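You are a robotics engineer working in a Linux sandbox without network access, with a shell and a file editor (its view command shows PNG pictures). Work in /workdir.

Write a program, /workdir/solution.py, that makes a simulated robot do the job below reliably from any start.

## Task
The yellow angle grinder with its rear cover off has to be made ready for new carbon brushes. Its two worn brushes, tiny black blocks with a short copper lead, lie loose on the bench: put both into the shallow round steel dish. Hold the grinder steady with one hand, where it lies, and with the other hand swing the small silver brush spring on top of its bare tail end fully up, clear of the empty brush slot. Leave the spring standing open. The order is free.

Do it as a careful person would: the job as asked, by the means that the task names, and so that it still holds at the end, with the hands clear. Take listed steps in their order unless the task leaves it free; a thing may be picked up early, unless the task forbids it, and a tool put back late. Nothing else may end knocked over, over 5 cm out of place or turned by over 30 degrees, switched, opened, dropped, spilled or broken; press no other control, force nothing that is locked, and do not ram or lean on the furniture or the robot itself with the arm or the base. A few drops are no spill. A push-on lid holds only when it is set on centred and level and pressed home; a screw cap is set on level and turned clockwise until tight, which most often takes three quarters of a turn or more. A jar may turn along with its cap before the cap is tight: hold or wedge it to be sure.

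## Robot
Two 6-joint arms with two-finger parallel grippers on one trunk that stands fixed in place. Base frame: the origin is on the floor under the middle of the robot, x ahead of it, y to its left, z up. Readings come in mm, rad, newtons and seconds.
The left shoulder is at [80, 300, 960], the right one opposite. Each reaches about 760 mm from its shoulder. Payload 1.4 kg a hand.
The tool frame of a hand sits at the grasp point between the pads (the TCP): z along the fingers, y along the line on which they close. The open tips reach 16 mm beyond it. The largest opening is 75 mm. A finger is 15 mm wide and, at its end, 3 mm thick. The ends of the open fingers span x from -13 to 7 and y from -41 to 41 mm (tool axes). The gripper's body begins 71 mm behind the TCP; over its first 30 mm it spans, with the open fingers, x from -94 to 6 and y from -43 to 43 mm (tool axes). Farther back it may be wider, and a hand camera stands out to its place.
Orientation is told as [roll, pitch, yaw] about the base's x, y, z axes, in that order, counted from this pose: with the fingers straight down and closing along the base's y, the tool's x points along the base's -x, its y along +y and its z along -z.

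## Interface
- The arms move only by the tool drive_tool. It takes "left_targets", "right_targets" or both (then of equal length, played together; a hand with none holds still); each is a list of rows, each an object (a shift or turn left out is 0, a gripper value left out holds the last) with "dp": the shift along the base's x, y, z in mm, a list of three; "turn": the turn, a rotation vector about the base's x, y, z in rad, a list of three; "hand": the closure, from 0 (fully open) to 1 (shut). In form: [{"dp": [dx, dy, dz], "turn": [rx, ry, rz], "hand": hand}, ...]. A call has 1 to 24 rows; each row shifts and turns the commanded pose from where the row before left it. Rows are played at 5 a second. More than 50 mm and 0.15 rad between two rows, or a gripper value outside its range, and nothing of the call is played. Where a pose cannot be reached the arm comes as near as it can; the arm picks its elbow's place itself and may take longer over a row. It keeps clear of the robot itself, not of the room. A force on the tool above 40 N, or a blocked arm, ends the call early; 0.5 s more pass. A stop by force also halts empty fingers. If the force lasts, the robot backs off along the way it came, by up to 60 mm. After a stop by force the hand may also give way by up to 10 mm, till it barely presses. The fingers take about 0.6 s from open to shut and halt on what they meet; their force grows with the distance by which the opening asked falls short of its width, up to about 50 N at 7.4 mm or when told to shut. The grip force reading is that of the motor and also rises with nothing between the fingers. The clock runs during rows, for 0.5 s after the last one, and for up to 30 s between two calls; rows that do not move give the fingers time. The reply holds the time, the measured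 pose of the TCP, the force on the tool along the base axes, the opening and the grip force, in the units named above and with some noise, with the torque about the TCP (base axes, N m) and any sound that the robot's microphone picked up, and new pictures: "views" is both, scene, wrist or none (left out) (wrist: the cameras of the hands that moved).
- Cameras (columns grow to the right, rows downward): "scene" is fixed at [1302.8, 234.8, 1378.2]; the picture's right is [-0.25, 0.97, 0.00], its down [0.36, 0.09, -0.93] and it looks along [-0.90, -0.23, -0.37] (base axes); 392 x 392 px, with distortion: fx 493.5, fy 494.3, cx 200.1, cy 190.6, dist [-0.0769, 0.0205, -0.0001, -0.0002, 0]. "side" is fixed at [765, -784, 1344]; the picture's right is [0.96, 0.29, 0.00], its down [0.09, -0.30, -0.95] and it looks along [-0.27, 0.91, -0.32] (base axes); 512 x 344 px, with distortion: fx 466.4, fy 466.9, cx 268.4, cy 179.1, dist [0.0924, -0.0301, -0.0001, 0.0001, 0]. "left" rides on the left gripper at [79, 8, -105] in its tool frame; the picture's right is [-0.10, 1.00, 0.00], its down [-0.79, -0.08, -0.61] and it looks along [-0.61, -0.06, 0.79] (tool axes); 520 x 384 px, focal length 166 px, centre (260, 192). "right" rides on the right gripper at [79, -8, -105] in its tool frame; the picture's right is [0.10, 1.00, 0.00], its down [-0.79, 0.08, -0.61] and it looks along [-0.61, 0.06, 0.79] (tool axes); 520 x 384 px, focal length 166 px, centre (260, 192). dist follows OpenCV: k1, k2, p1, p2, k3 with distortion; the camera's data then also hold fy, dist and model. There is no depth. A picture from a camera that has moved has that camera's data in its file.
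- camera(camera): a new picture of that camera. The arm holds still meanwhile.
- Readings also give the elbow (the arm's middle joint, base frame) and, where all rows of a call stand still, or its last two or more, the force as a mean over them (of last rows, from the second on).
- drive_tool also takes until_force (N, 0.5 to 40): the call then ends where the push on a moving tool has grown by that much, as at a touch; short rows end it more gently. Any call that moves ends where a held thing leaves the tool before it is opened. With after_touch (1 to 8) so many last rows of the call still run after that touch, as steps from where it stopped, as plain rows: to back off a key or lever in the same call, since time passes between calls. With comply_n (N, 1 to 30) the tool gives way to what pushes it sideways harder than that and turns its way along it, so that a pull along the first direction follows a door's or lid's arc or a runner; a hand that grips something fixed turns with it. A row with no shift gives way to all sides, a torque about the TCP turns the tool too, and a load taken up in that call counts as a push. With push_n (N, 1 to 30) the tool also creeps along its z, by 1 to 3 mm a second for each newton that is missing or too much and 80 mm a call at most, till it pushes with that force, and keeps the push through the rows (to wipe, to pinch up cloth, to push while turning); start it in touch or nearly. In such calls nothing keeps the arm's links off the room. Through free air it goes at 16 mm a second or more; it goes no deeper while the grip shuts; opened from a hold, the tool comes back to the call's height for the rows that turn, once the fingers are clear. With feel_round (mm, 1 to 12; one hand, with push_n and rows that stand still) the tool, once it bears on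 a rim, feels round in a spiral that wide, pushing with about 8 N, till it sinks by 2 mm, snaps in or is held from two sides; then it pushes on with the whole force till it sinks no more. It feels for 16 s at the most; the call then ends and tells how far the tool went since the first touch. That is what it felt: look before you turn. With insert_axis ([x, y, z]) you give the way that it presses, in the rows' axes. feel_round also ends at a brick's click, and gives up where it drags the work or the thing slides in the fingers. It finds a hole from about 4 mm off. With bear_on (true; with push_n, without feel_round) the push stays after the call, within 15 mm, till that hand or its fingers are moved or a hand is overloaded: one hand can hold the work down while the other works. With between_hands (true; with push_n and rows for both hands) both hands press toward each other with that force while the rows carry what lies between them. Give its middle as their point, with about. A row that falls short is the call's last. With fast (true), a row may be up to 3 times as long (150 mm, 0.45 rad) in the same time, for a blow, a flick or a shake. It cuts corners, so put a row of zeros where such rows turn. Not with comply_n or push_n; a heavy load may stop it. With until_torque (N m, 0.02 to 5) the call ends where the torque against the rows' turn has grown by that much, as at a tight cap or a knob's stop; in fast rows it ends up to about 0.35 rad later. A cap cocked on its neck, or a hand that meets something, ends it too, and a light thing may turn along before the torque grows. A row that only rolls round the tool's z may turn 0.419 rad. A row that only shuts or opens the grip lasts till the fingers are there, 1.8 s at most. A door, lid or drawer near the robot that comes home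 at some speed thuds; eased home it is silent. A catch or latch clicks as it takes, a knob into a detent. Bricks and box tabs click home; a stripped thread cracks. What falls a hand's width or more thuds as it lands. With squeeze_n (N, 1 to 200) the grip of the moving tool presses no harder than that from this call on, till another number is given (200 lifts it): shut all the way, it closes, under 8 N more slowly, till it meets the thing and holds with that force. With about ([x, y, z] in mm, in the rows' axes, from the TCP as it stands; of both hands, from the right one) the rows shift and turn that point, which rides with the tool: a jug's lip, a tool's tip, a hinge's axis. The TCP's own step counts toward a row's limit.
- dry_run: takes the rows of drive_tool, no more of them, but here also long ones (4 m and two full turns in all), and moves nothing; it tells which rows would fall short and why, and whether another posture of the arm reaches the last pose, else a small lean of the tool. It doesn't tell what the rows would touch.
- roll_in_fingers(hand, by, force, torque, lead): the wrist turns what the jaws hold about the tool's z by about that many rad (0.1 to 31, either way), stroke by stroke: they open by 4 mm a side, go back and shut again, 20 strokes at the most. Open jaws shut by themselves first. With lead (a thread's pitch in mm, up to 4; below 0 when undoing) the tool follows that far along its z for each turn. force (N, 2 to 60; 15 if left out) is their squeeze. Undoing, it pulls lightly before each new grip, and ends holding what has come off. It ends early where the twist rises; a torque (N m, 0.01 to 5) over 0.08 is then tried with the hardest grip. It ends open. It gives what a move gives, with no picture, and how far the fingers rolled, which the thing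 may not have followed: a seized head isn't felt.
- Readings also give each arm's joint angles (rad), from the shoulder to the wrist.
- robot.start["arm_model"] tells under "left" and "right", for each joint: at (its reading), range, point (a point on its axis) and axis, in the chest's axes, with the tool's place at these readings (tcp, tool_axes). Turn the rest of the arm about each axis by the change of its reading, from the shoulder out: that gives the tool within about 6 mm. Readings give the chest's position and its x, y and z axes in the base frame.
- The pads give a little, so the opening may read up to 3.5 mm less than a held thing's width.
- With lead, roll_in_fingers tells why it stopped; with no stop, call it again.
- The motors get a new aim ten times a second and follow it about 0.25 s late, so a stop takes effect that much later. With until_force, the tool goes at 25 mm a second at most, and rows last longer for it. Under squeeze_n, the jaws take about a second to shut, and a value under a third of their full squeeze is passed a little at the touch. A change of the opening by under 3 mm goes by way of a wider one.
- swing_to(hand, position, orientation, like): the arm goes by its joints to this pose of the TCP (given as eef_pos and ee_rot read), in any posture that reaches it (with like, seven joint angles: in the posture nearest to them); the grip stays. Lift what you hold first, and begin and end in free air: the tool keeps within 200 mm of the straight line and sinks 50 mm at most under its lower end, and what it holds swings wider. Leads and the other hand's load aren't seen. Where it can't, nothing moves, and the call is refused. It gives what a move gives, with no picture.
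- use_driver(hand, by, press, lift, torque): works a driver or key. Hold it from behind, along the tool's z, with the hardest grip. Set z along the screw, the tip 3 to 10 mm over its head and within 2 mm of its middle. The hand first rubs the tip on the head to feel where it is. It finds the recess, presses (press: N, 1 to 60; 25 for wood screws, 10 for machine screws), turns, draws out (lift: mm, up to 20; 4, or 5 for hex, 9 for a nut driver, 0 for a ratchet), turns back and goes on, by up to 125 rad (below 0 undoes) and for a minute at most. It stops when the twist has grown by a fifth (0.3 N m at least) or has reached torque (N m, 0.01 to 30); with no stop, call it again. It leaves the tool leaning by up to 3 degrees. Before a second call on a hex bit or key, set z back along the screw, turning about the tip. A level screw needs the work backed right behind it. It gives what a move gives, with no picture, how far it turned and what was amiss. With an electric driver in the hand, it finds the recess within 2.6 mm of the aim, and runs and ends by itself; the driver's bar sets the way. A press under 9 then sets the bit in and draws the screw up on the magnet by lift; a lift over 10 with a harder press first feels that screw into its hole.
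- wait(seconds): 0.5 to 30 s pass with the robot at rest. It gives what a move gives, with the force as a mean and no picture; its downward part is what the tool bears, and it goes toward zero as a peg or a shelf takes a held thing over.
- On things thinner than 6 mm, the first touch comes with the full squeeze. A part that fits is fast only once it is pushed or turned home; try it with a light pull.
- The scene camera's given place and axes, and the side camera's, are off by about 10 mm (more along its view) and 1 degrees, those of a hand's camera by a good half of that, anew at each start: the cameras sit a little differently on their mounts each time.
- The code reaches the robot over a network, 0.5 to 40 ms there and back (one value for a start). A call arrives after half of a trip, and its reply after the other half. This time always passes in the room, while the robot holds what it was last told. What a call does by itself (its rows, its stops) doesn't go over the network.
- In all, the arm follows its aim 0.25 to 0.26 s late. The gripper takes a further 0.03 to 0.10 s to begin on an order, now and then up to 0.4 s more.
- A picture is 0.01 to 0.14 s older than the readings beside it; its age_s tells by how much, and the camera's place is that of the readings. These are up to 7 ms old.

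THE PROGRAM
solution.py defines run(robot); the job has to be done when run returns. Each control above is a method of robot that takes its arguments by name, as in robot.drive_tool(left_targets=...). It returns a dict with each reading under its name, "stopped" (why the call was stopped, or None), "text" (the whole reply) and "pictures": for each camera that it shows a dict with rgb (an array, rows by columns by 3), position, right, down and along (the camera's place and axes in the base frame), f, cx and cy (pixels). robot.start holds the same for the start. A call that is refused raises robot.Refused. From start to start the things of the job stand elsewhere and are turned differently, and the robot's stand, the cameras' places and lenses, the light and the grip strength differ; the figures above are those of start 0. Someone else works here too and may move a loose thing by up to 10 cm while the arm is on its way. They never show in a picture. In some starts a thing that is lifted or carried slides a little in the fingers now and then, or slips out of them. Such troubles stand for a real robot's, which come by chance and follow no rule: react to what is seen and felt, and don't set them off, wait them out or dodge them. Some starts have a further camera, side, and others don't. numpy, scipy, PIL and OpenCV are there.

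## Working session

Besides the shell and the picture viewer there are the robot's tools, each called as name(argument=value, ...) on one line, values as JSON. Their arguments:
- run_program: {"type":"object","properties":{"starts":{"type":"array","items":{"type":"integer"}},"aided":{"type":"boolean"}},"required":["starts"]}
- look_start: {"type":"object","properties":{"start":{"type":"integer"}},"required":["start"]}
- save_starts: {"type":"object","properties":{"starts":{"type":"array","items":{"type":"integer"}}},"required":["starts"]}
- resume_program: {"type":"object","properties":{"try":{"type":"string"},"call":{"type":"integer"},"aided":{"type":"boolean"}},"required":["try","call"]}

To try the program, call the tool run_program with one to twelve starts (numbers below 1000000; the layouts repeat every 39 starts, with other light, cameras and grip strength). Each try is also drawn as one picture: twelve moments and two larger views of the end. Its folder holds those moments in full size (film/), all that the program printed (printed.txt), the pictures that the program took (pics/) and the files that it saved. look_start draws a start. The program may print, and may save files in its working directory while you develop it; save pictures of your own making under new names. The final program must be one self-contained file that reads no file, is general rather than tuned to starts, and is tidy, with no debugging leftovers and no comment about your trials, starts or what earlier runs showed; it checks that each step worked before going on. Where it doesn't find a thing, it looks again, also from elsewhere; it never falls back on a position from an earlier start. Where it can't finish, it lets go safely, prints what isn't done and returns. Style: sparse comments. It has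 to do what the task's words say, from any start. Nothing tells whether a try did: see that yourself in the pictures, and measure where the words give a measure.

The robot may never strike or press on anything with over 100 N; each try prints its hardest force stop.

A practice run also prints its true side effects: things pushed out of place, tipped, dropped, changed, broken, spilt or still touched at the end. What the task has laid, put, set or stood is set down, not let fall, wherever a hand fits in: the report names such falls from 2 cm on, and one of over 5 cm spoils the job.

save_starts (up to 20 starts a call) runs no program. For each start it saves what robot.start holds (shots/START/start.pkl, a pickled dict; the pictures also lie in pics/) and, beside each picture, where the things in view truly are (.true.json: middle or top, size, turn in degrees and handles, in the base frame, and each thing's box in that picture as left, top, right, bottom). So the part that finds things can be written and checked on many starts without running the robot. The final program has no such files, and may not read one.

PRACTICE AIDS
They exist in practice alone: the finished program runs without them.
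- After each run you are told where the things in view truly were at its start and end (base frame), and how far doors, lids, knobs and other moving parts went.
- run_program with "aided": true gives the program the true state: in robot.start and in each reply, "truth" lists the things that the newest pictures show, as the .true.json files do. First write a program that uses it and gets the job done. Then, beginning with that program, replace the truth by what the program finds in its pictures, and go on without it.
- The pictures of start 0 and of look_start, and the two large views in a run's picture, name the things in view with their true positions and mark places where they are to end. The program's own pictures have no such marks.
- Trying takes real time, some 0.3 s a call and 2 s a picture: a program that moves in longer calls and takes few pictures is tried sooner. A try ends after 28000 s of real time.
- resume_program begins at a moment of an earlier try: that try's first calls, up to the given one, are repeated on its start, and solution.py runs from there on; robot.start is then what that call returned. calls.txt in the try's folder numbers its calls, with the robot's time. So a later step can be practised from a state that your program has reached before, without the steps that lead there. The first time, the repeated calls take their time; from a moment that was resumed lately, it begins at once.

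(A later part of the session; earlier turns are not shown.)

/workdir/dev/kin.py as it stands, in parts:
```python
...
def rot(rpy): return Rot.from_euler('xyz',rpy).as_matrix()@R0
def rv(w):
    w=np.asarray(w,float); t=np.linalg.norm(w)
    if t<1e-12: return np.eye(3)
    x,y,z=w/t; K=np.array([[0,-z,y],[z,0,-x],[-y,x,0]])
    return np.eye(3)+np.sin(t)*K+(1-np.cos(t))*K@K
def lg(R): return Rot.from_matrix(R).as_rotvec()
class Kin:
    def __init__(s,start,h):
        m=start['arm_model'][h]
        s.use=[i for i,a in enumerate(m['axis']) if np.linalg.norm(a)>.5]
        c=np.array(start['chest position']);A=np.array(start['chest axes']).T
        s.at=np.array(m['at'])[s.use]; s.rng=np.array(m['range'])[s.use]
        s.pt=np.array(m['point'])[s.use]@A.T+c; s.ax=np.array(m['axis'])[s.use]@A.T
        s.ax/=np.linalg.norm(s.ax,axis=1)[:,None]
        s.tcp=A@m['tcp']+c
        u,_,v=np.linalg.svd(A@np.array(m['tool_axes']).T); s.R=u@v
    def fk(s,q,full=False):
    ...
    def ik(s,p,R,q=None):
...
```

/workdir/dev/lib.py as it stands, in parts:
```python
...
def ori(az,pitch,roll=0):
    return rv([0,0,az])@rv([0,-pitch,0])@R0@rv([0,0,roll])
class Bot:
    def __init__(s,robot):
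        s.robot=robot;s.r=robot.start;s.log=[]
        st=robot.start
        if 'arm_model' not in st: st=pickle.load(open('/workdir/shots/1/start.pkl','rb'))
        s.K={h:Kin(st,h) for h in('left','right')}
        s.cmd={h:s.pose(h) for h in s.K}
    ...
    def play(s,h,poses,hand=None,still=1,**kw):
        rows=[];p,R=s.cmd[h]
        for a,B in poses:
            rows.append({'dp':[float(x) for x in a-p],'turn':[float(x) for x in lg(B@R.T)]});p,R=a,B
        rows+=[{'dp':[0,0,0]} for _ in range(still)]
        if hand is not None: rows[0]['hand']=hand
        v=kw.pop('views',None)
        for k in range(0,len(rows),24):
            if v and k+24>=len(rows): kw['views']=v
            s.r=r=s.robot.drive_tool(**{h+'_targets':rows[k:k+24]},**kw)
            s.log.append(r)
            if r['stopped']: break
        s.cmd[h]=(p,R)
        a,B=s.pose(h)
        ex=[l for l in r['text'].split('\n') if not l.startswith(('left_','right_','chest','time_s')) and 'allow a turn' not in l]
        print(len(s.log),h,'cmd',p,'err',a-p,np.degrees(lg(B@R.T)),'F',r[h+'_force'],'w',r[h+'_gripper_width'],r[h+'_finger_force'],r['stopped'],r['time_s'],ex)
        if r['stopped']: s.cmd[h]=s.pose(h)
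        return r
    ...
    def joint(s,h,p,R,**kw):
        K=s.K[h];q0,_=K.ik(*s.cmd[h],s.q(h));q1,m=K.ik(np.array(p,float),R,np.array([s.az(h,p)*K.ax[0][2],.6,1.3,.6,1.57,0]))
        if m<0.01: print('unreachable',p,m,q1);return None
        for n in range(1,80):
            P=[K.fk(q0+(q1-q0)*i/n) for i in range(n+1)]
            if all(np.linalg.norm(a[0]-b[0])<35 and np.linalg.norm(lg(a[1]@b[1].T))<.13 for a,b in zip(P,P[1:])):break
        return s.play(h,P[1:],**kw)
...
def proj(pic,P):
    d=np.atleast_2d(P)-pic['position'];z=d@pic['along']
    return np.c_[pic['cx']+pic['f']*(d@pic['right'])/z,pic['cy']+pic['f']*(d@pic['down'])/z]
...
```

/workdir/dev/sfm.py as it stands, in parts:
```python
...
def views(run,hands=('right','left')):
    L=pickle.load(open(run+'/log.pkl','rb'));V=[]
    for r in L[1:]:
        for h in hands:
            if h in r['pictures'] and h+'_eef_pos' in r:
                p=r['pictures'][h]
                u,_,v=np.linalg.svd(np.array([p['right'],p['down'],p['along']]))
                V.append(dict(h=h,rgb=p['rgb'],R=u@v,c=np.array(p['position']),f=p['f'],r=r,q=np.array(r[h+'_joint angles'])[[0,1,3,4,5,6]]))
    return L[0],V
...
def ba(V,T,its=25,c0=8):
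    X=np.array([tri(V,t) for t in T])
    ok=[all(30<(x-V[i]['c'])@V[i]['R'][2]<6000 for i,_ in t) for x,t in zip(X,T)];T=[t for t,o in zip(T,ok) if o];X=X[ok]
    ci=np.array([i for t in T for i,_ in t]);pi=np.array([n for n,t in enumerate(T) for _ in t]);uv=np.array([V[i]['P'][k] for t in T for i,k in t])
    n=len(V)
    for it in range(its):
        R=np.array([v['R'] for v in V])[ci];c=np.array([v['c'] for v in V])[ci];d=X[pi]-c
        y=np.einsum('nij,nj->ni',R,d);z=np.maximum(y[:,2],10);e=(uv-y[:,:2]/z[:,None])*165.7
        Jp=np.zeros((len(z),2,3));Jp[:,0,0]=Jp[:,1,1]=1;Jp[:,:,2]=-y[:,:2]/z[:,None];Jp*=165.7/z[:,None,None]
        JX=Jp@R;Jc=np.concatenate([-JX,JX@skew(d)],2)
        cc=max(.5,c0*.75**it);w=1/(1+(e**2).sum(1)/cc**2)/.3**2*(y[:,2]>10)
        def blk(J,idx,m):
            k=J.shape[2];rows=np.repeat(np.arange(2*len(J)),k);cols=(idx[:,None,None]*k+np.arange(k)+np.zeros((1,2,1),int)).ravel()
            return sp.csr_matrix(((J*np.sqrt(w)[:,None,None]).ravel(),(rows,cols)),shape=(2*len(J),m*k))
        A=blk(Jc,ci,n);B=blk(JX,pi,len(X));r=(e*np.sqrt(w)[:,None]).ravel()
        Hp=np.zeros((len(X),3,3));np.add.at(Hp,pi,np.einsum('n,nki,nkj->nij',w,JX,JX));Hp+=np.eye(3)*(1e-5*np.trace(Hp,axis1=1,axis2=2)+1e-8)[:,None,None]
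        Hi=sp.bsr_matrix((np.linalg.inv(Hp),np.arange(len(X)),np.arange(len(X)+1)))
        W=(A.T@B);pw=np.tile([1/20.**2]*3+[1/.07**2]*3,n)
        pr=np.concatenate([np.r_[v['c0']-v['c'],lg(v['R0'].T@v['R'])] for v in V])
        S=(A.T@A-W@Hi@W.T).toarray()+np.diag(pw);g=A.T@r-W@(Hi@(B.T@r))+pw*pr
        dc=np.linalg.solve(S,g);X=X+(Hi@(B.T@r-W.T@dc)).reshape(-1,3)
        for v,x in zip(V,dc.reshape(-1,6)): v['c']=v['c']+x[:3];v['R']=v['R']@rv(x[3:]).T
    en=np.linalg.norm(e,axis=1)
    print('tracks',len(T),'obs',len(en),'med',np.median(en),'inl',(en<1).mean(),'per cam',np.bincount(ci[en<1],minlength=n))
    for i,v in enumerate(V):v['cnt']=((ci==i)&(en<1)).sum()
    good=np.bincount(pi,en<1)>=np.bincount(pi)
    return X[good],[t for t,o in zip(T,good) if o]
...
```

```bash
cd /workdir; cat > dev/fitk.py <<'E'
import sys;sys.path.insert(0,'/workdir/dev')
from lib import *
from scipy.optimize import least_squares
def grav(K,q):
    p,R,P,A=K.fk(q,True)
    M=[(1.5,(P[1]+P[2])/2,1),(1.0,(P[2]+P[3])/2,2),(.45,(P[3]+P[4])/2,3),(.4,P[5],4),(.6,p+R@[-42,0,-95],5)]
    return np.array([sum(m*np.cross(c-P[j],[0,0,-9.81])@A[j] for m,c,l in M if l>=j) for j in range(6)])/1000
def fit(run,useg,useb,verbose=True):
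    st,V,X,T=pickle.load(open(run+'/sfm.pkl','rb'));K={h:Kin(st,h) for h in('right','left')}
    L=pickle.load(open(run+'/log.pkl','rb'));tt={r['time_s']:i for i,r in enumerate(L)}
    for v in V:
        h=v['h'];v['p']=np.array(v['r'][h+'_eef_pos']);v['Rt']=rot(v['r'][h+'_ee_rot'])
        v['q'],_=K[h].ik(v['p'],v['Rt'],v['q']);v['g']=grav(K[h],v['q'])
        v['dq']=np.sign(v['q']-np.array(L[tt[v['r']['time_s']]-1][h+'_joint angles'])[K[h].use])
        v['mc']=v['Rt'].T@(v['c0']-v['p']);v['mR']=v['R0']@v['Rt']
    M={h:(np.mean([v['mc'] for v in V if v['h']==h],0),Rot.from_matrix([v['mR'] for v in V if v['h']==h]).mean().as_matrix()) for h in K}
    def res(x,pri=True):
        out=[];Q=rv(x[:3]);s=1+x[6]
        for v in V:
            h=v['h'];y=x[7:].reshape(2,-1)[int(h=='left')]
            q=v['q']+y[:6]+useg*y[12:18]*v['g']+useb*(y[18:24]*np.tanh(v['g']/.1)+y[24:30]*v['dq'])
            p,R=K[h].fk(q);c=p+R@(M[h][0]+y[6:9]*100);Rc=M[h][1]@rv(y[9:12]).T@R.T
            cv=s*Q@(v['c']-[500,0,1000])+[500,0,1000]+x[3:6]*100;Rv=v['R']@Q.T
            out.append(np.r_[cv-c,np.degrees(lg(Rv.T@Rc))*3])
        out=np.array(out)
        return np.r_[out.ravel(),x*2,x[7:].reshape(2,-1)[:,9:12].ravel()*20] if pri else out
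    o=least_squares(res,np.zeros(7+60));r=res(o.x,False);r[:,3:]/=3
    print(run,useg,useb,'rms',r.std(0),'gauge',np.degrees(o.x[:3]),o.x[3:6]*100,o.x[6])
    if verbose:
      for y in o.x[7:].reshape(2,-1):
        print('  off',np.degrees(y[:6]),'mount',y[6:9]*100,np.degrees(y[9:12]))
        if useg:print('      g',np.degrees(y[12:18]),'bl',np.degrees(y[18:24]),'dir',np.degrees(y[24:30]))
    return o.x,r,V,M
if __name__=='__main__':
  for s in(1,3,6):
    for g,b in((0,0),(1,0),(1,1)): x,r,V,M=fit(f'runs/008_start{s}',g,b)
  print(np.array([v['g'] for v in V])[::4]);print(M)
E
time python3 dev/fitk.py
```

```text
runs/008_start1 0 0 rms [0.39 0.64 0.41 0.1  0.1  0.14] gauge [ 0.17 -0.23 -0.14] [ 9.73 12.82 -4.6 ] 0.03286954596281005
  off [ 1.2   0.27 -0.32 -1.5   1.81  2.56] mount [-5.75  2.27  4.57] [0.21 0.51 0.01]
  off [-1.23  0.1   0.02  0.53 -1.02  1.6 ] mount [ 1.64  0.85 -7.36] [ 0.44  0.15 -0.02]
runs/008_start1 1 0 rms [0.33 0.63 0.3  0.06 0.05 0.13] gauge [ 0.14  0.02 -0.14] [ 9.17 12.97 -6.25] 0.03401937203336988
  off [ 1.2  -0.02 -0.54 -1.58  1.75  2.61] mount [-5.66  2.29  5.14] [0.22 0.54 0.01]
      g [0.   0.04 0.05 0.24 0.71 2.1 ] bl [ 0.  0. -0.  0.  0.  0.] dir [ 0.  0. -0. -0.  0.  0.]
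  off [-1.3  -0.36 -0.09  0.38 -1.16  1.62] mount [ 1.79  0.9  -6.73] [ 0.38  0.17 -0.02]
      g [0.   0.05 0.04 0.27 1.25 3.81] bl [0. 0. 0. 0. 0. 0.] dir [0. 0. 0. 0. 0. 0.]
runs/008_start1 1 1 rms [0.21 0.26 0.23 0.04 0.04 0.06] gauge [ 0.14  0.08 -0.11] [ 9.28 12.99 -6.24] 0.031083253386166913
  off [ 1.2   0.08 -0.4  -0.75  1.72  2.61] mount [-6.04  2.25  5.15] [0.22 0.53 0.01]
      g [-0.    0.04  0.07  0.25 -0.7  -0.05] bl [ 0.    0.08 -0.4  -0.81  0.22  0.03] dir [-0.11 -0.04 -0.02 -0.02 -0.02 -0.04]
  off [-1.29 -0.07  0.02  0.16 -1.14  1.67] mount [ 1.72  0.84 -6.66] [ 0.38  0.21 -0.02]
      g [ 0.    0.05 -0.01  0.36 -0.04  0.09] bl [ 0.   -0.07  0.02  0.16  0.22  0.61] dir [-0.13 -0.03  0.   -0.   -0.04 -0.03]
runs/008_start3 0 0 rms [0.76 0.66 0.38 0.12 0.1  0.15] gauge [ 0.04 -3.5   1.15] [15.2  12.64  7.17] 0.005293170670426399
  off [ 1.69  0.42  0.47 -4.51  1.66 -2.09] mount [ 0.22  3.36 -4.77] [ 0.42 -0.69 -0.04]
  off [-0.36  0.2   1.15 -1.75  2.17 -1.04] mount [ 0.52 -1.08  5.94] [0.45 0.07 0.02]
runs/008_start3 1 0 rms [0.64 0.64 0.41 0.08 0.07 0.14] gauge [-0.04 -3.3   1.15] [14.55 12.42  5.76] 0.005750187454838944
  off [ 1.69  0.03 -0.24 -4.44  1.62 -2.06] mount [ 0.26  3.36 -3.98] [ 0.45 -0.67 -0.04]
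      g [-0.    0.05  0.13  0.18  1.43  3.33] bl [ 0. -0. -0.  0.  0. -0.] dir [ 0. -0. -0.  0.  0.  0.]
  off [-0.39 -0.08  0.82 -1.87  2.01 -0.98] mount [ 0.67 -1.05  6.84] [0.45 0.05 0.02]
      g [ 0.    0.04  0.07  0.29  1.19 12.33] bl [0. 0. 0. 0. 0. 0.] dir [0. 0. 0. 0. 0. 0.]
runs/008_start3 1 1 rms [0.55 0.41 0.42 0.09 0.07 0.08] gauge [-0.05 -3.26  1.19] [14.59 12.69  5.37] 0.0035675290821998275
  off [ 1.71  0.12 -0.15 -2.24  1.59 -2.08] mount [ 0.2   3.38 -3.72] [ 0.45 -0.67 -0.04]
      g [0.   0.04 0.12 0.23 0.   0.11] bl [-0.    0.12 -0.15 -2.25  0.19  0.8 ] dir [-0.11 -0.02 -0.01 -0.   -0.05  0.01]
  off [-0.37  0.08  0.85 -1.09  2.03 -0.93] mount [ 0.36 -1.03  6.41] [0.46 0.01 0.02]
      g [ 0.    0.01 -0.06  0.28  1.37  0.03] bl [ 0.    0.08  0.85 -0.96  0.01  0.53] dir [-0.14  0.03 -0.01 -0.02 -0.06 -0.04]
runs/008_start6 0 0 rms [0.48 0.64 0.45 0.1  0.08 0.14] gauge [-0.18  2.97 -1.08] [ -5.72  -3.51 -10.97] 0.014667312642138906
  off [-0.78  0.75  0.02  3.06  0.02  0.89] mount [-6.5   3.92 -1.9 ] [-0.39  0.58 -0.02]
  off [ 0.78  0.52  0.2   0.52 -0.16 -0.45] mount [-1.33  6.34 -0.96] [-0.49  0.04 -0.04]
runs/008_start6 1 0 rms [0.44 0.6  0.34 0.07 0.06 0.12] gauge [-0.2   3.2  -1.15] [ -6.38  -4.03 -12.38] 0.015177457718001552
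  off [-0.84  0.27  0.11  2.87 -0.01  0.93] mount [-6.42  3.92 -1.23] [-0.38  0.59 -0.02]
      g [-0.    0.05  0.01  0.36  1.48  8.62] bl [-0.  0. -0.  0. -0. -0.] dir [-0.  0. -0.  0. -0.  0.]
  off [ 0.8   0.3  -0.32  0.59 -0.25 -0.4 ] mount [-1.27  6.43 -0.45] [-0.5   0.05 -0.04]
      g [-0.    0.03  0.1   0.03  1.    5.23] bl [0. 0. 0. 0. 0. 0.] dir [0. 0. 0. 0. 0. 0.]
runs/008_start6 1 1 rms [0.23 0.34 0.24 0.06 0.05 0.06] gauge [-0.21  3.35 -1.11] [ -6.17  -4.1  -12.76] 0.012530507167436786
  off [-0.87  0.31  0.07  1.42 -0.06  0.93] mount [-6.78  3.84 -1.7 ] [-0.37  0.59 -0.01]
      g [-0.    0.05 -0.03  0.36  0.95  0.06] bl [-0.    0.31  0.07  1.45  0.09  0.88] dir [-0.13 -0.03  0.01 -0.01 -0.08 -0.05]
  off [ 0.8   0.26 -0.17  0.3  -0.28 -0.33] mount [-1.65  6.29 -0.31] [-0.49  0.05 -0.04]
      g [ 0.    0.03  0.07  0.1  -1.01  0.01] bl [ 0.    0.26 -0.17  0.31  0.29  0.12] dir [-0.12 -0.03  0.   -0.02 -0.06 -0.02]
[[ 0.    6.25  5.51  0.89 -0.06  0.  ]
 [ 0.    7.8   4.97  0.5  -0.03  0.  ]
 [ 0.    8.81  5.02  1.07 -0.06  0.  ]
 [ 0.    7.66  5.66  1.01  0.06 -0.01]
 [ 0.    7.41  5.47  0.95 -0.06 -0.01]
 [ 0.    9.48  4.99  1.04 -0.06 -0.01]
 [ 0.    5.8   5.9   1.12 -0.07  0.  ]
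 [ 0.    7.95  5.32  0.95  0.    0.  ]
 [ 0.    8.48  5.42  0.81 -0.    0.01]
 [ 0.    7.23  5.77  1.21 -0.02  0.  ]
 [ 0.    7.05  4.75  0.89 -0.02  0.  ]
 [ 0.    9.22  5.72  1.07  0.08  0.  ]
 [ 0.    5.17  5.95  1.14 -0.08 -0.  ]
 [ 0.    7.21  5.15  0.62 -0.06 -0.  ]]
{'right': (array([  79.32,   -7.99, -104.38]), array([[ 0.1 ,  1.  , -0.  ],
       [-0.79,  0.08, -0.61],
       [-0.61,  0.06,  0.79]])), 'left': (array([  78.88,    7.5 , -104.98]), array([[-0.1 ,  1.  ,  0.  ],
       [-0.79, -0.08, -0.61],
       [-0.61, -0.06,  0.79]]))}
real	1m13.210s
user	1m16.281s
sys	0m1.212s
```

```bash
cd /workdir; mkdir -p src; cat > src/a_core.py <<'E'
"""Put the worn brushes into the dish, then hold the grinder and open its brush spring.

All lengths are in mm and all angles in rad.  The arms' readings are off by
several degrees, so each arm is calibrated against its own camera as it goes.
"""
import cv2
import numpy as np
from scipy import ndimage, sparse
from scipy.optimize import least_squares, minimize
from scipy.sparse.csgraph import connected_components
from scipy.spatial.transform import Rotation

UP = np.array([0.0, 0.0, 1.0])
FINGERS_DOWN = np.diag([-1.0, 1.0, -1.0])
MAX_OPENING = 75.0


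class Failure(Exception):
    """A step could not be carried out."""


# ---------------------------------------------------------------- geometry

def turn(vector):
    return Rotation.from_rotvec(vector).as_matrix()


def turn_vector(matrix):
    return Rotation.from_matrix(matrix).as_rotvec()


def unit(v):
    return v / np.linalg.norm(v, axis=-1, keepdims=True)


def wrap(angle):
    return (angle + np.pi) % (2 * np.pi) - np.pi


def heading(angle):
    return np.stack([np.cos(angle), np.sin(angle), np.zeros_like(angle)], -1)


def skew(v):
    s = np.zeros(v.shape[:-1] + (3, 3))
    s[..., 0, 1], s[..., 0, 2], s[..., 1, 2] = -v[..., 2], v[..., 1], -v[..., 0]
    return s - np.swapaxes(s, -1, -2)


def grid(*axes):
    return np.stack(np.meshgrid(*axes, indexing="ij"), -1).reshape(-1, len(axes))


def attitude(azimuth, lean, roll=0.0):
    """Tool axes with the fingers leaning out of the vertical toward the azimuth."""
    angles = np.stack(np.broadcast_arrays(azimuth, -np.asarray(lean), -np.asarray(roll)), -1)
    return Rotation.from_euler("ZYZ", angles).as_matrix() @ FINGERS_DOWN


# -------------------------------------------------------------------- arms

class Arm:
    """Kinematics of one arm, and what has been learnt about its errors."""

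    def __init__(self, start, name):
        self.name = name
        model = start["arm_model"][name]
        chest, axes = np.array(start["chest position"]), np.array(start["chest axes"])
        self.joints = [i for i, a in enumerate(model["axis"]) if np.any(a)]
        self.zero = np.array(model["at"])[self.joints]
        self.limits = np.array(model["range"])[self.joints]
        self.points = np.array(model["point"])[self.joints] @ axes + chest
        self.axes = unit(np.array(model["axis"])[self.joints] @ axes)
        self.tcp = np.array(model["tcp"]) @ axes + chest
        self.tool = turn(turn_vector((np.array(model["tool_axes"]) @ axes).T))
        p, a = self.points, self.axes
        wrist = p[5] + a[5] * ((p[4] - p[5]) @ a[5])
        self.wrist_in_tool = (wrist - self.tcp) @ self.tool
        self.lengths = [np.linalg.norm(v) for v in (p[2] - p[1], p[3] - p[2], wrist - p[3])]
        self.shape_zero = self._shape(self.tcp, self.tool)[0]
        self.signs = np.sign([wrap(self._shape(*self.forward(self.zero + 0.05 * e)[:2])[0]
                                   - self.shape_zero) @ e for e in np.eye(6)])

        self.read(start)
        picture = start["pictures"][name]
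        position, rotation = self.forward(self.q)[:2]
        camera = turn(turn_vector(np.array([picture[k] for k in ("right", "down", "along")]).T))
        self.lens_nominal = (picture["position"] - position) @ rotation, rotation.T @ camera
        # Joint offsets, sag under gravity, shift and turn of the camera on its mount.
        self.calibration = np.zeros(18)
        self.play = np.zeros(6)
        self.aim = self.q.copy()
        self.way = np.zeros(6)

    def read(self, reply):
        self.position = np.array(reply[self.name + "_eef_pos"])
        self.rotation = Rotation.from_euler("xyz", reply[self.name + "_ee_rot"]).as_matrix() @ FINGERS_DOWN
        self.opening = reply[self.name + "_gripper_width"]
        self.force = np.array(reply[self.name + "_force"])
        q = np.array(reply[self.name + "_joint angles"])[self.joints]
        position, rotation, points, axes = self.forward(q)
        jacobian = np.vstack([np.cross(axes, position - points).T / 0.1, axes.T / 1e-3, np.eye(6) / 1e-3])
        error = np.r_[(self.position - position) / 0.1, turn_vector(self.rotation @ rotation.T) / 1e-3, np.zeros(6)]
        self.q = q + np.linalg.lstsq(jacobian, error, rcond=None)[0]

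    def forward(self, q):
        """Tool position and axes, and each joint's point and axis."""
        rotation, shift, points, axes = np.eye(3), np.zeros(3), [], []
        for point, axis, step in zip(self.points, self.axes, turn(self.axes * (q - self.zero)[:, None])):
            points.append(rotation @ point + shift)
            axes.append(rotation @ axis)
            shift = shift + rotation @ (point - step @ point)
            rotation = rotation @ step
        return rotation @ self.tcp + shift, rotation @ self.tool, np.array(points), np.array(axes)

    def _shape(self, position, rotation):
        """The six geometric angles of the arm for tool poses, and the cosine of the elbow's bend."""
        upper, fore, hand = self.lengths
        wrist = position + rotation @ self.wrist_in_tool - self.points[0]
        azimuth = np.arctan2(wrist[..., 1], wrist[..., 0])
        out, side = heading(azimuth), heading(azimuth + np.pi / 2)
        x, z = rotation[..., 0], rotation[..., 2]
        lean = np.arctan2((z * out).sum(-1), -z[..., 2])
        shoulder = self.points[1] - self.points[0]
        r = np.hypot(wrist[..., 0], wrist[..., 1]) - np.hypot(*shoulder[:2]) - hand * np.sin(lean)
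        h = wrist[..., 2] - shoulder[2] + hand * np.cos(lean)
        stretch = (r * r + h * h - upper ** 2 - fore ** 2) / (2 * upper * fore)
        bend = np.arccos(np.clip(stretch, -1, 1))
        rise = np.arctan2(r, h) - np.arctan2(fore * np.sin(bend), upper + fore * np.cos(bend))
        across = unit(np.cross(side, z))
        roll = np.arctan2((x * np.cross(z, across)).sum(-1), (x * across).sum(-1))
        swing = np.arcsin(np.clip((z * side).sum(-1), -1, 1))
        return np.stack([azimuth, rise, bend, np.pi - lean - rise - bend, swing, roll], -1), stretch

    def inverse(self, position, rotation):
        """Motor angles that truly bring the tool to these poses, and their margin to the arm's limits."""
        shape, stretch = self._shape(position, rotation)
        q = self.zero + self.signs * wrap(shape - self.shape_zero) - self.calibration[:6] - self.play
        for one, room in zip(q.reshape(-1, 6)[:64], np.ravel(stretch)):
            one -= self.calibration[6:12] * self.levers(one)
        margin = np.minimum(q - self.limits[:, 0], self.limits[:, 1] - q).min(-1)
        return q, np.minimum(margin, (0.975 - stretch) * 2)

    def levers(self, q):
        """How strongly the hand's weight loads each joint."""
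        position, rotation, points, axes = self.forward(q)
        load = np.cross(position + rotation @ [-45.0, 0.0, -110.0] - points, -UP)
        return (load * axes).sum(1) / [400, 400, 400, 130, 55, 55]

    def true_angles(self, q, play):
        return q + self.calibration[:6] + self.calibration[6:12] * self.levers(q) + play

    def pose(self, q=None):
        return self.forward(self.true_angles(self.q if q is None else q, self.play))[:2]

    def lens(self):
        """The camera's place and axes in the tool frame."""
        place, axes = self.lens_nominal
        return place + self.calibration[12:15], axes @ turn(self.calibration[15:])

    def azimuth(self, point):
        d = np.asarray(point) - self.points[0]
        return np.arctan2(d[..., 1], d[..., 0])


# ------------------------------------------------- pictures and calibration

class View:
    """A picture of a hand camera and the place it was taken from."""

    def __init__(self, arm, picture):
        self.arm, self.rgb, self.f = arm, picture["rgb"], picture["f"]
        self.centre = np.array([picture["cx"], picture["cy"]]) - 0.5
        self.q, self.opening, self.levers = arm.q.copy(), arm.opening, arm.levers(arm.q)
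        self.play = np.zeros(6)
        self.place()
        self.free = self._free_mask()

    def place(self):
        """Update the pose; return its derivatives by the joints' play and by the calibration."""
        arm = self.arm
        q = self.q + arm.calibration[:6] + arm.calibration[6:12] * self.levers + self.play
        self.tool_position, self.tool_rotation, points, axes = arm.forward(q)
        place, lens = arm.lens()
        self.position = self.tool_position + self.tool_rotation @ place
        self.rotation = self.tool_rotation @ lens
        by_joint = np.vstack([np.cross(axes, self.position - points).T, axes.T])
        by_mount = np.zeros((6, 6))
        by_mount[:3, :3], by_mount[3:, 3:] = self.tool_rotation, self.rotation
        return by_joint, np.hstack([by_joint, by_joint * self.levers, by_mount])

    def project(self, points):
        local = (points - self.position) @ self.rotation
        depth = np.maximum(local[..., 2:], 1e-3)
        return local[..., :2] / depth * self.f + self.centre

    def rays(self, pixels):
        plane = (pixels - self.centre) / self.f
        return unit(np.concatenate([plane, np.ones_like(plane[..., :1])], -1) @ self.rotation.T)

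    def _free_mask(self):
        mask = np.full(self.rgb.shape[:2], 255, np.uint8)
        half = self.opening / 2
        parts = [grid([-95, 10], [-50, 50], [-85, -68]), grid([-80, -10], [-35, 35], [-150, -85])]
        for side in (-1, 1):
            parts.append(np.array([[8, half, 16], [-13, half, 16], [8, half + 3, 16], [10, half + 34, -70],
                                   [10, half, -70], [-90, half, -70]]) * [1, side, 1])
        for part in parts:
            local = (part - self.arm.lens()[0]) @ self.arm.lens()[1]
            pixels = local[:, :2] / np.maximum(local[:, 2:], 10) * self.f + self.centre
            cv2.fillConvexPoly(mask, cv2.convexHull(pixels.round().astype(np.int32)), 0)
        return mask

    def sample(self, points, image=None):
        """Values of the picture at these points, and whether each point is in sight."""
        pixels = self.project(points).astype(np.float32)
        flat = pixels.reshape(-1, 2)
        padded = np.pad(flat, ((0, -len(flat) % 1024), (0, 0))).reshape(-1, 1024, 2)
        image = self.rgb if image is None else image
        values = cv2.remap(image, padded, None, cv2.INTER_LINEAR, borderMode=cv2.BORDER_REPLICATE)
        seen = cv2.remap(self.free, padded, None, cv2.INTER_LINEAR).ravel()[:len(flat)] == 255
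        values = values.reshape((-1,) + image.shape[2:])[:len(flat)]
        return values.reshape(pixels.shape[:-1] + image.shape[2:]), seen.reshape(pixels.shape[:-1])


class Survey:
    """Bundle adjustment of features, camera poses and the arms' calibration."""

    PLAY = np.radians([0.12, 0.04, 0.04, 0.06, 0.1, 0.1])
    SPREAD = np.r_[np.radians([1.5, 0.7, 0.7, 3, 2, 2]), np.radians([1e-3, 0.4, 0.3, 0.4, 0.2, 0.1]),
                   5, 5, 5, np.radians([0.6, 0.6, 0.2])]

    def __init__(self, arms):
        self.arms = arms
        self.sift = cv2.SIFT_create(1500, contrastThreshold=0.012, edgeThreshold=8, enable_precise_upscale=True)
        self.mean = np.zeros(18 * len(arms))
        self.information = np.diag(np.tile(self.SPREAD, len(arms)) ** -2.0)
        self.learnt = self.information
        self.restart()

    def restart(self):
        """Forget the features but keep what they told about the arms."""
        self.mean = np.concatenate([arm.calibration for arm in self.arms])
        self.information = self.learnt
        self.views, self.links, self.first = [], [], [0]
        self.landmarks = np.zeros((0, 3))

    def add(self, view):
        grey = cv2.cvtColor(view.rgb, cv2.COLOR_RGB2GRAY)
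        grey = (255 * (grey / 255.0) ** 0.7).astype(np.uint8)
        keys, words = self.sift.detectAndCompute(grey, cv2.erode(view.free, np.ones((21, 21), np.uint8)))
        view.pixels = np.array([k.pt for k in keys]).reshape(-1, 2)
        view.words = np.sqrt(words / words.sum(1, keepdims=True)) if keys else np.zeros((0, 128))
        gaps = [np.linalg.norm(v.position - view.position) + 150 * np.linalg.norm(v.rotation - view.rotation)
                for v in self.views]
        for i in np.argsort(gaps)[:8]:
            self.links.append(self._match(self.views[i], view) + [self.first[i], self.first[-1]])
        self.views.append(view)
        self.first.append(self.first[-1] + len(view.pixels))

    @staticmethod
    def _match(a, b):
        none = np.zeros((0, 2), int)
        if min(len(a.words), len(b.words)) < 15:
            return none
        likeness = a.words @ b.words.T
        second, best = np.partition(likeness, -2, axis=1)[:, -2:].T
        j = likeness.argmax(1)
        i = np.nonzero((likeness.argmax(0)[j] == np.arange(len(j))) & (1 - best < 0.62 * (1 - second)) & (best > 0.9))[0]
        j = j[i]
        ra, rb, base = a.rays(a.pixels[i]), b.rays(b.pixels[j]), b.position - a.position
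        plausible = np.linalg.norm(ra - rb, axis=1) < 0.15 + np.linalg.norm(base) / 50
        if np.linalg.norm(base) > 30:
            plausible &= (np.abs((unit(np.cross(base, ra)) * rb).sum(1)) < 0.15) & ((ra - rb) @ unit(base) > -0.15)
        i, j = i[plausible], j[plausible]
        if len(i) < 15:
            return none
        _, good = cv2.findEssentialMat((a.pixels[i] - a.centre) / a.f, (b.pixels[j] - b.centre) / b.f,
                                       np.eye(3), cv2.RANSAC, 0.999, 1 / a.f)
        return none if good is None or good.sum() < 14 else np.c_[i, j][good.ravel() > 0]

    def _tracks(self):
        """For each sighting of a feature: its view, its track and its pixel."""
        links, total = np.vstack(self.links), self.first[-1]
        label = connected_components(sparse.coo_matrix((np.ones(len(links)), links.T), (total, total)), False)[1]
        view = np.repeat(np.arange(len(self.views)), np.diff(self.first))
        keep = np.unique(label * len(self.views) + view, return_index=True)[1]
        keep = keep[np.bincount(label[keep])[label[keep]] >= 2]
        track = np.unique(label[keep], return_inverse=True)[1]
        return view[keep], track, np.vstack([(v.pixels - v.centre) / v.f for v in self.views])[keep]

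    def solve(self, rounds=4, doubt=1.5):
        """Refine everything; doubt is the pixel error still believed in the first round."""
        views, n = self.views, len(self.views)
        if not sum(map(len, self.links)):
            return
        index, track, seen = self._tracks()
        count, focal = track.max() + 1, views[0].f
        anchor = np.unique(track, return_index=True)[1]
        origin = np.array([v.position for v in views])[index[anchor]]
        basis = np.array([v.rotation for v in views])[index[anchor]]
        # Each feature is a direction from its first camera and an inverse depth.
        state = np.c_[seen[anchor], np.full(count, 1e-3)]

        def blocks(jacobian, columns, width):
            return sparse.bsr_matrix((jacobian, columns, np.arange(len(columns) + 1)),
                                     shape=(2 * len(columns), width * jacobian.shape[2])).tocsr()

        for step in range(-3, rounds):
            chain = np.zeros((6 * n, 6 * n + len(self.mean)))
            for i, v in enumerate(views):
                k, rows = 6 * n + 18 * self.arms.index(v.arm), slice(6 * i, 6 * i + 6)
                chain[rows, rows], chain[rows, k:k + 18] = v.place()
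            axes = np.array([v.rotation.T for v in views])[index]
            base = origin[track] - np.array([v.position for v in views])[index]
            by_state = np.concatenate([basis[track][:, :, :2], base[:, :, None]], 2)
            ray = np.einsum("nij,nj->ni", by_state, state[track]) + basis[track][:, :, 2]
            local = np.einsum("nij,nj->ni", axes, ray)
            depth = np.maximum(local[:, 2:], 0.05)
            error = (seen - local[:, :2] / depth) * focal
            size = np.linalg.norm(error, axis=1)
            scale = max(0.6, doubt * 0.7 ** step) * (30 if step == -3 else 1)
            weight = ((local[:, 2] > 0.05) / np.sqrt(1 + (size / scale) ** 2) / 0.4)[:, None]
            by_ray = (axes[:, :2] - local[:, :2, None] / depth[:, None] * axes[:, 2:]) * (weight * focal / depth)[:, None]
            by_point, residual = by_ray @ by_state, (error * weight).ravel()
            normal = np.tile(np.diag([1.0, 1.0, 1e4]), (count, 1, 1))
            np.add.at(normal, track, by_point.transpose(0, 2, 1) @ by_point)
            inverse = sparse.bsr_matrix((np.linalg.inv(normal), np.arange(count), np.arange(count + 1))).tocsr()
            points = blocks(by_point, track, count)
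            pull = points.T @ residual
            if step >= 0:
                cameras = blocks(np.concatenate([-by_ray * state[track, 2, None, None], by_ray @ skew(ray)], 2), index, n)
                mixed = cameras.T @ points
                reduced = (cameras.T @ cameras - mixed @ inverse @ mixed.T).toarray()
                prior = np.diag(np.r_[np.tile(self.PLAY, n) ** -2.0, np.zeros(len(self.mean))])
                prior[6 * n:, 6 * n:] = self.information
                away = np.concatenate([v.play for v in views] + [arm.calibration for arm in self.arms])
                away[6 * n:] -= self.mean
                covariance = np.linalg.inv(chain.T @ reduced @ chain + prior)
                change = covariance @ (chain.T @ (cameras.T @ residual - mixed @ (inverse @ pull)) - prior @ away)
                pull = pull - mixed.T @ (chain @ change)
                for v, d in zip(views, change[:6 * n].reshape(-1, 6)):
                    v.play += d
                for arm, d in zip(self.arms, change[6 * n:].reshape(-1, 18)):
                    arm.calibration += d
            state += (inverse @ pull).reshape(-1, 3)
            state[:, 2] = state[:, 2].clip(-1e-4, 0.04)

        self.learnt = np.linalg.inv(covariance[6 * n:, 6 * n:])
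        for i, v in enumerate(views):
            v.place()
            v.support = int(((index == i) & (size < 1)).sum())
        sharp = (np.bincount(track, size > 1) == 0) & (np.bincount(track) >= 3) & (state[:, 2] > 1e-3)
        sharp &= np.sqrt(np.linalg.inv(normal)[:, 2, 2]) < 4 * state[:, 2] ** 2
        rays = np.einsum("nij,nj->ni", basis[sharp], np.c_[state[sharp, :2], np.ones(sharp.sum())])
        self.landmarks = origin[sharp] + rays / state[sharp, 2:]
E
cat > dev/off.py <<'E'
import sys,pickle,time,glob,numpy as np
np.set_printoptions(precision=2,suppress=True,linewidth=200)
def load():
    src=''.join(open(f).read()+'\n\n' for f in sorted(glob.glob('/workdir/src/*.py')))
    open('/workdir/dev/sol.py','w').write(src)
load()
sys.path.insert(0,'/workdir/dev')
from sol import *
def replay(run,pick=None,rounds=12):
    L=pickle.load(open(run+'/log.pkl','rb'));st=L[0]
    arms={h:Arm(st,h) for h in('right','left')};S=Survey(list(arms.values()));k=0
    for r in L[1:]:
        for h,a in arms.items():
            if h+'_eef_pos' in r: a.read(r)
            if h in r['pictures']:
                if pick is None or k in pick: S.add(View(a,r['pictures'][h]));S.views[-1].r=r
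                k+=1
    S.solve(rounds,10)
    return st,arms,S
E
cat > dev/t3.py <<'E'
from off import *
for s in(1,3,6):
  for pick in(None,[0,3,6,9,12,15,18,21,36,39,42,45]):
    t=time.time();st,arms,S=replay(f'/workdir/runs/008_start{s}',pick);print(s,time.time()-t,[v.support for v in S.views][:20],len(S.landmarks))
    sd=np.sqrt(np.diag(np.linalg.inv(S.learnt))).reshape(2,18)
    for a,d in zip(arms.values(),sd):
        c=a.calibration;print('  ',np.degrees(c[:6]),np.degrees(c[6:12]),c[12:15],np.degrees(c[15:]),'sd',d[12:15])
    X=S.landmarks;m=(abs(X[:,2]-np.median(X[:,2]))<8)&(X[:,0]>400)&(X[:,0]<900);Y=X[m]
    for k in range(6):
        A=np.c_[Y[:,:2]-[600,-100],np.ones(len(Y))];c=np.linalg.lstsq(A,Y[:,2],rcond=None)[0];e=A@c-Y[:,2];Y=Y[abs(e)<max(1,2*e.std())]
    print('   plane',np.degrees(c[:2]),c[2],len(Y),'play',np.degrees(np.std([v.play for v in S.views],0)))
a=arms['right'];q=np.array([.5,.9,1.,.6,1.2,-1.]);print(a.inverse(*a.pose(q)),a.signs,a.lengths,a.wrist_in_tool)
a=arms['left'];q=np.array([.5,.9,1.,.6,1.2,-1.]);print(a.inverse(*a.pose(q)),a.signs)
from lib import ori;print(abs(ori(.3,.5,.7)-attitude(.3,.5,.7)).max())
cv2.imwrite('/workdir/dev/a.png',np.hstack([v.rgb[...,::-1]//2+v.free[...,None]//2 for v in S.views[::5]]))
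E
cd dev; python3 t3.py
```

```text
1 10.948452949523926 [295, 404, 488, 375, 380, 508, 440, 345, 378, 314, 505, 173, 285, 366, 410, 460, 510, 425, 411, 342] 797
   [ 1.17 -0.09 -0.16 -1.72  1.75  2.44] [ 0.    0.3  -0.09  0.39  0.25 -0.  ] [-5.5   2.7   4.85] [ 0.56 -0.18  0.  ] sd [0.11 0.5  0.19]
   [-1.23 -0.19  0.09  0.32 -1.1   1.87] [ 0.    0.38 -0.22  0.48  0.48 -0.  ] [ 1.1   1.49 -6.87] [ 0.14 -0.44 -0.07] sd [0.17 0.53 0.26]
   plane [-0.37  0.06] 918.02648826877 358 play [0.12 0.03 0.02 0.03 0.07 0.06]
1 2.248196840286255 [105, 196, 197, 124, 141, 211, 263, 148, 186, 146, 171, 190] 112
   [ 1.09 -0.06 -0.2  -1.72  1.8   2.51] [ 0.    0.24  0.11  0.41  0.09 -0.  ] [-6.06  2.44  6.37] [ 0.58 -0.19  0.01] sd [0.5  0.55 0.77]
   [-1.32 -0.14  0.14  0.34 -1.29  1.77] [ 0.    0.4   0.02  0.35  0.08 -0.  ] [ 0.38  1.52 -5.76] [-0.06 -0.38 -0.06] sd [0.62 0.71 1.37]
   plane [-0.41  0.07] 916.2765659227296 53 play [0.13 0.02 0.02 0.04 0.06 0.05]
3 13.306854248046875 [287, 734, 591, 552, 352, 437, 602, 340, 371, 454, 388, 373, 298, 405, 447, 270, 216, 143, 271, 280] 843
   [ 1.69 -0.22  0.54 -4.69  1.51 -2.43] [ 0.    0.64  0.11  0.4   0.45 -0.01] [ 0.38  4.4  -3.8 ] [-0.67 -0.59 -0.1 ] sd [0.11 0.53 0.2 ]
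   [-0.37 -0.45  1.01 -1.76  2.16 -0.6 ] [ 0.    0.64  0.48  0.11  0.13 -0.  ] [ 0.04 -0.06  6.86] [-0.05 -0.67 -0.05] sd [0.14 0.53 0.27]
   plane [-0.64 -0.12] 907.7747857226656 239 play [0.12 0.04 0.04 0.07 0.09 0.05]
3 2.2047784328460693 [125, 211, 223, 247, 177, 122, 206, 143, 185, 142, 160, 81] 109
   [ 1.48 -0.09  0.07 -3.9   1.48 -2.58] [ 0.    0.39 -0.08  0.32  0.26 -0.  ] [-0.71  4.3  -4.7 ] [-0.72 -0.67 -0.11] sd [0.39 0.58 0.54]
   [ 0.    0.16  0.79 -1.17  2.31 -0.59] [ 0.    0.28  0.15 -0.06  0.1  -0.  ] [-4.72 -0.64  1.81] [-0.24 -0.37 -0.02] sd [1.34 1.48 1.56]
   plane [-0.01 -0.16] 915.7570177111686 30 play [0.1  0.01 0.   0.02 0.07 0.05]
6 13.12278437614441 [466, 713, 521, 457, 300, 761, 688, 456, 615, 553, 599, 466, 511, 520, 368, 402, 363, 414, 414, 253] 952
   [-0.68  0.35 -0.23  3.03  0.04  1.19] [ 0.    0.45  0.09  0.36  0.71 -0.01] [-6.18  3.26 -1.7 ] [0.53 0.52 0.05] sd [0.11 0.49 0.2 ]
   [ 0.81  0.03  0.19  0.55 -0.14 -0.64] [0.   0.32 0.09 0.27 0.15 0.  ] [-2.3   5.86  0.63] [-0.01  0.6   0.03] sd [0.18 0.52 0.25]
   plane [-0.77  0.03] 915.2148395351732 316 play [0.12 0.03 0.03 0.03 0.08 0.05]
6 2.854536533355713 [239, 337, 445, 323, 347, 344, 222, 159, 193, 145, 82, 128] 173
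   [-0.91  0.3  -0.25  3.13 -0.14  1.14] [ 0.    0.3  -0.04  0.23  0.2  -0.  ] [-5.48  2.91 -2.91] [0.48 0.47 0.04] sd [0.47 0.58 0.67]
   [ 0.84  0.26  0.01  0.33  0.02 -0.89] [ 0.    0.14  0.03  0.34 -0.01  0.  ] [-4.68  4.17 -1.78] [0.05 0.35 0.02] sd [0.99 0.97 1.01]
   plane [-0.35  0.05] 919.5791428708441 53 play [0.09 0.03 0.01 0.03 0.08 0.05]
(array([ 0.5,  0.9,  1. ,  0.6,  1.2, -1. ]), np.float64(0.49447917949439435)) [ 1.  1.  1.  1. -1.  1.] [np.float64(263.9800560648475), np.float64(252.3194403925309), np.float64(73.98875545407583)] [ -43.99    0.04 -166.3 ]
(array([ 0.5,  0.9,  1. ,  0.6,  1.2, -1. ]), np.float64(0.5001691189404016)) [-1.  1.  1.  1.  1. -1.]
3.3306690738754696e-16
```

View /workdir/dev/a.png

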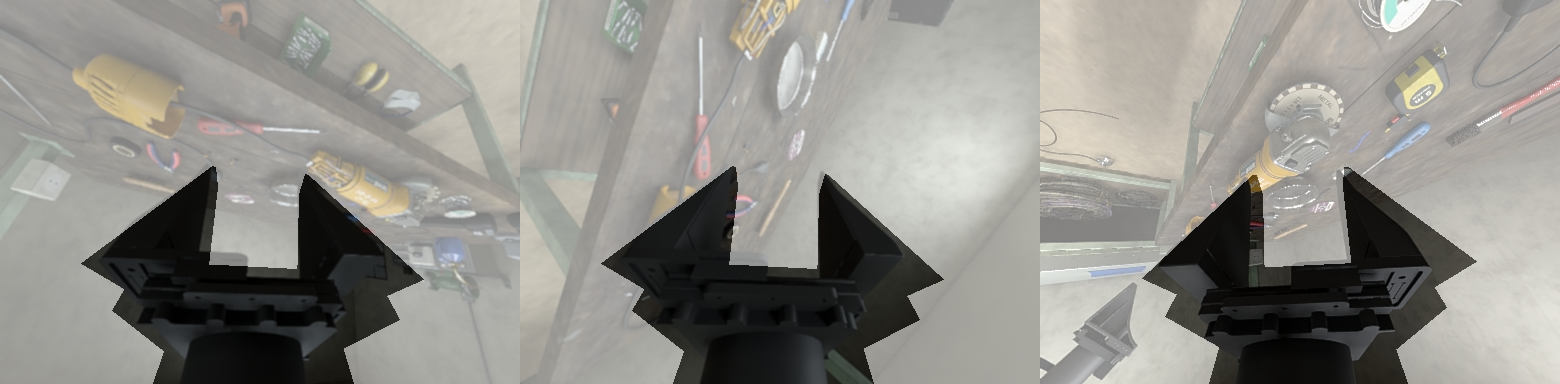

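```bash
cd /workdir/dev; cat > t4.py <<'E'
from off import *
st,arms,S=replay('/workdir/runs/008_start3')
pickle.dump({h:a.calibration for h,a in arms.items()},open('cal3.pkl','wb'))
L=pickle.load(open('/workdir/runs/007_start3/log.pkl','rb'));V=[]
for r in L:
    for h,a in arms.items():
        if h+'_eef_pos' in r: a.read(r)
    if 'right' in r['pictures']:
        v=View(arms['right'],r['pictures']['right']);v.left=arms['left'].pose();v.w=arms['left'].opening;V.append(v)
ims=[]
for k,ax in((4,'xz'),(5,'xz'),(6,'yz'),(7,'yz'),(10,'yz'),(11,'yz')):
    v=V[k];p,R=v.left
    a,z=np.meshgrid(np.arange(-35,25,.125) if ax=='xz' else np.arange(-30,30,.125),np.arange(-35,25,.125))
    P=np.stack([a,0*a+v.w/2,z],-1) if ax=='xz' else np.stack([0*a+(7 if k<10 else -3),a,z],-1)
    im=v.sample(P@R.T+p)[0];im=(255*(im/255.)**.6).astype(np.uint8)
    for g in range(0,480,40): im[g,::3]=(255,0,0) if g==280 else (0,255,0);im[::3,g]=(255,0,0) if g==(280 if ax=='xz' else 240) else (0,255,0)
    ims.append(im)
cv2.imwrite('a.png',np.vstack([np.hstack(ims[:3]),np.hstack(ims[3:])])[...,::-1])
E
python3 t4.py
```

```text
(no output)
```

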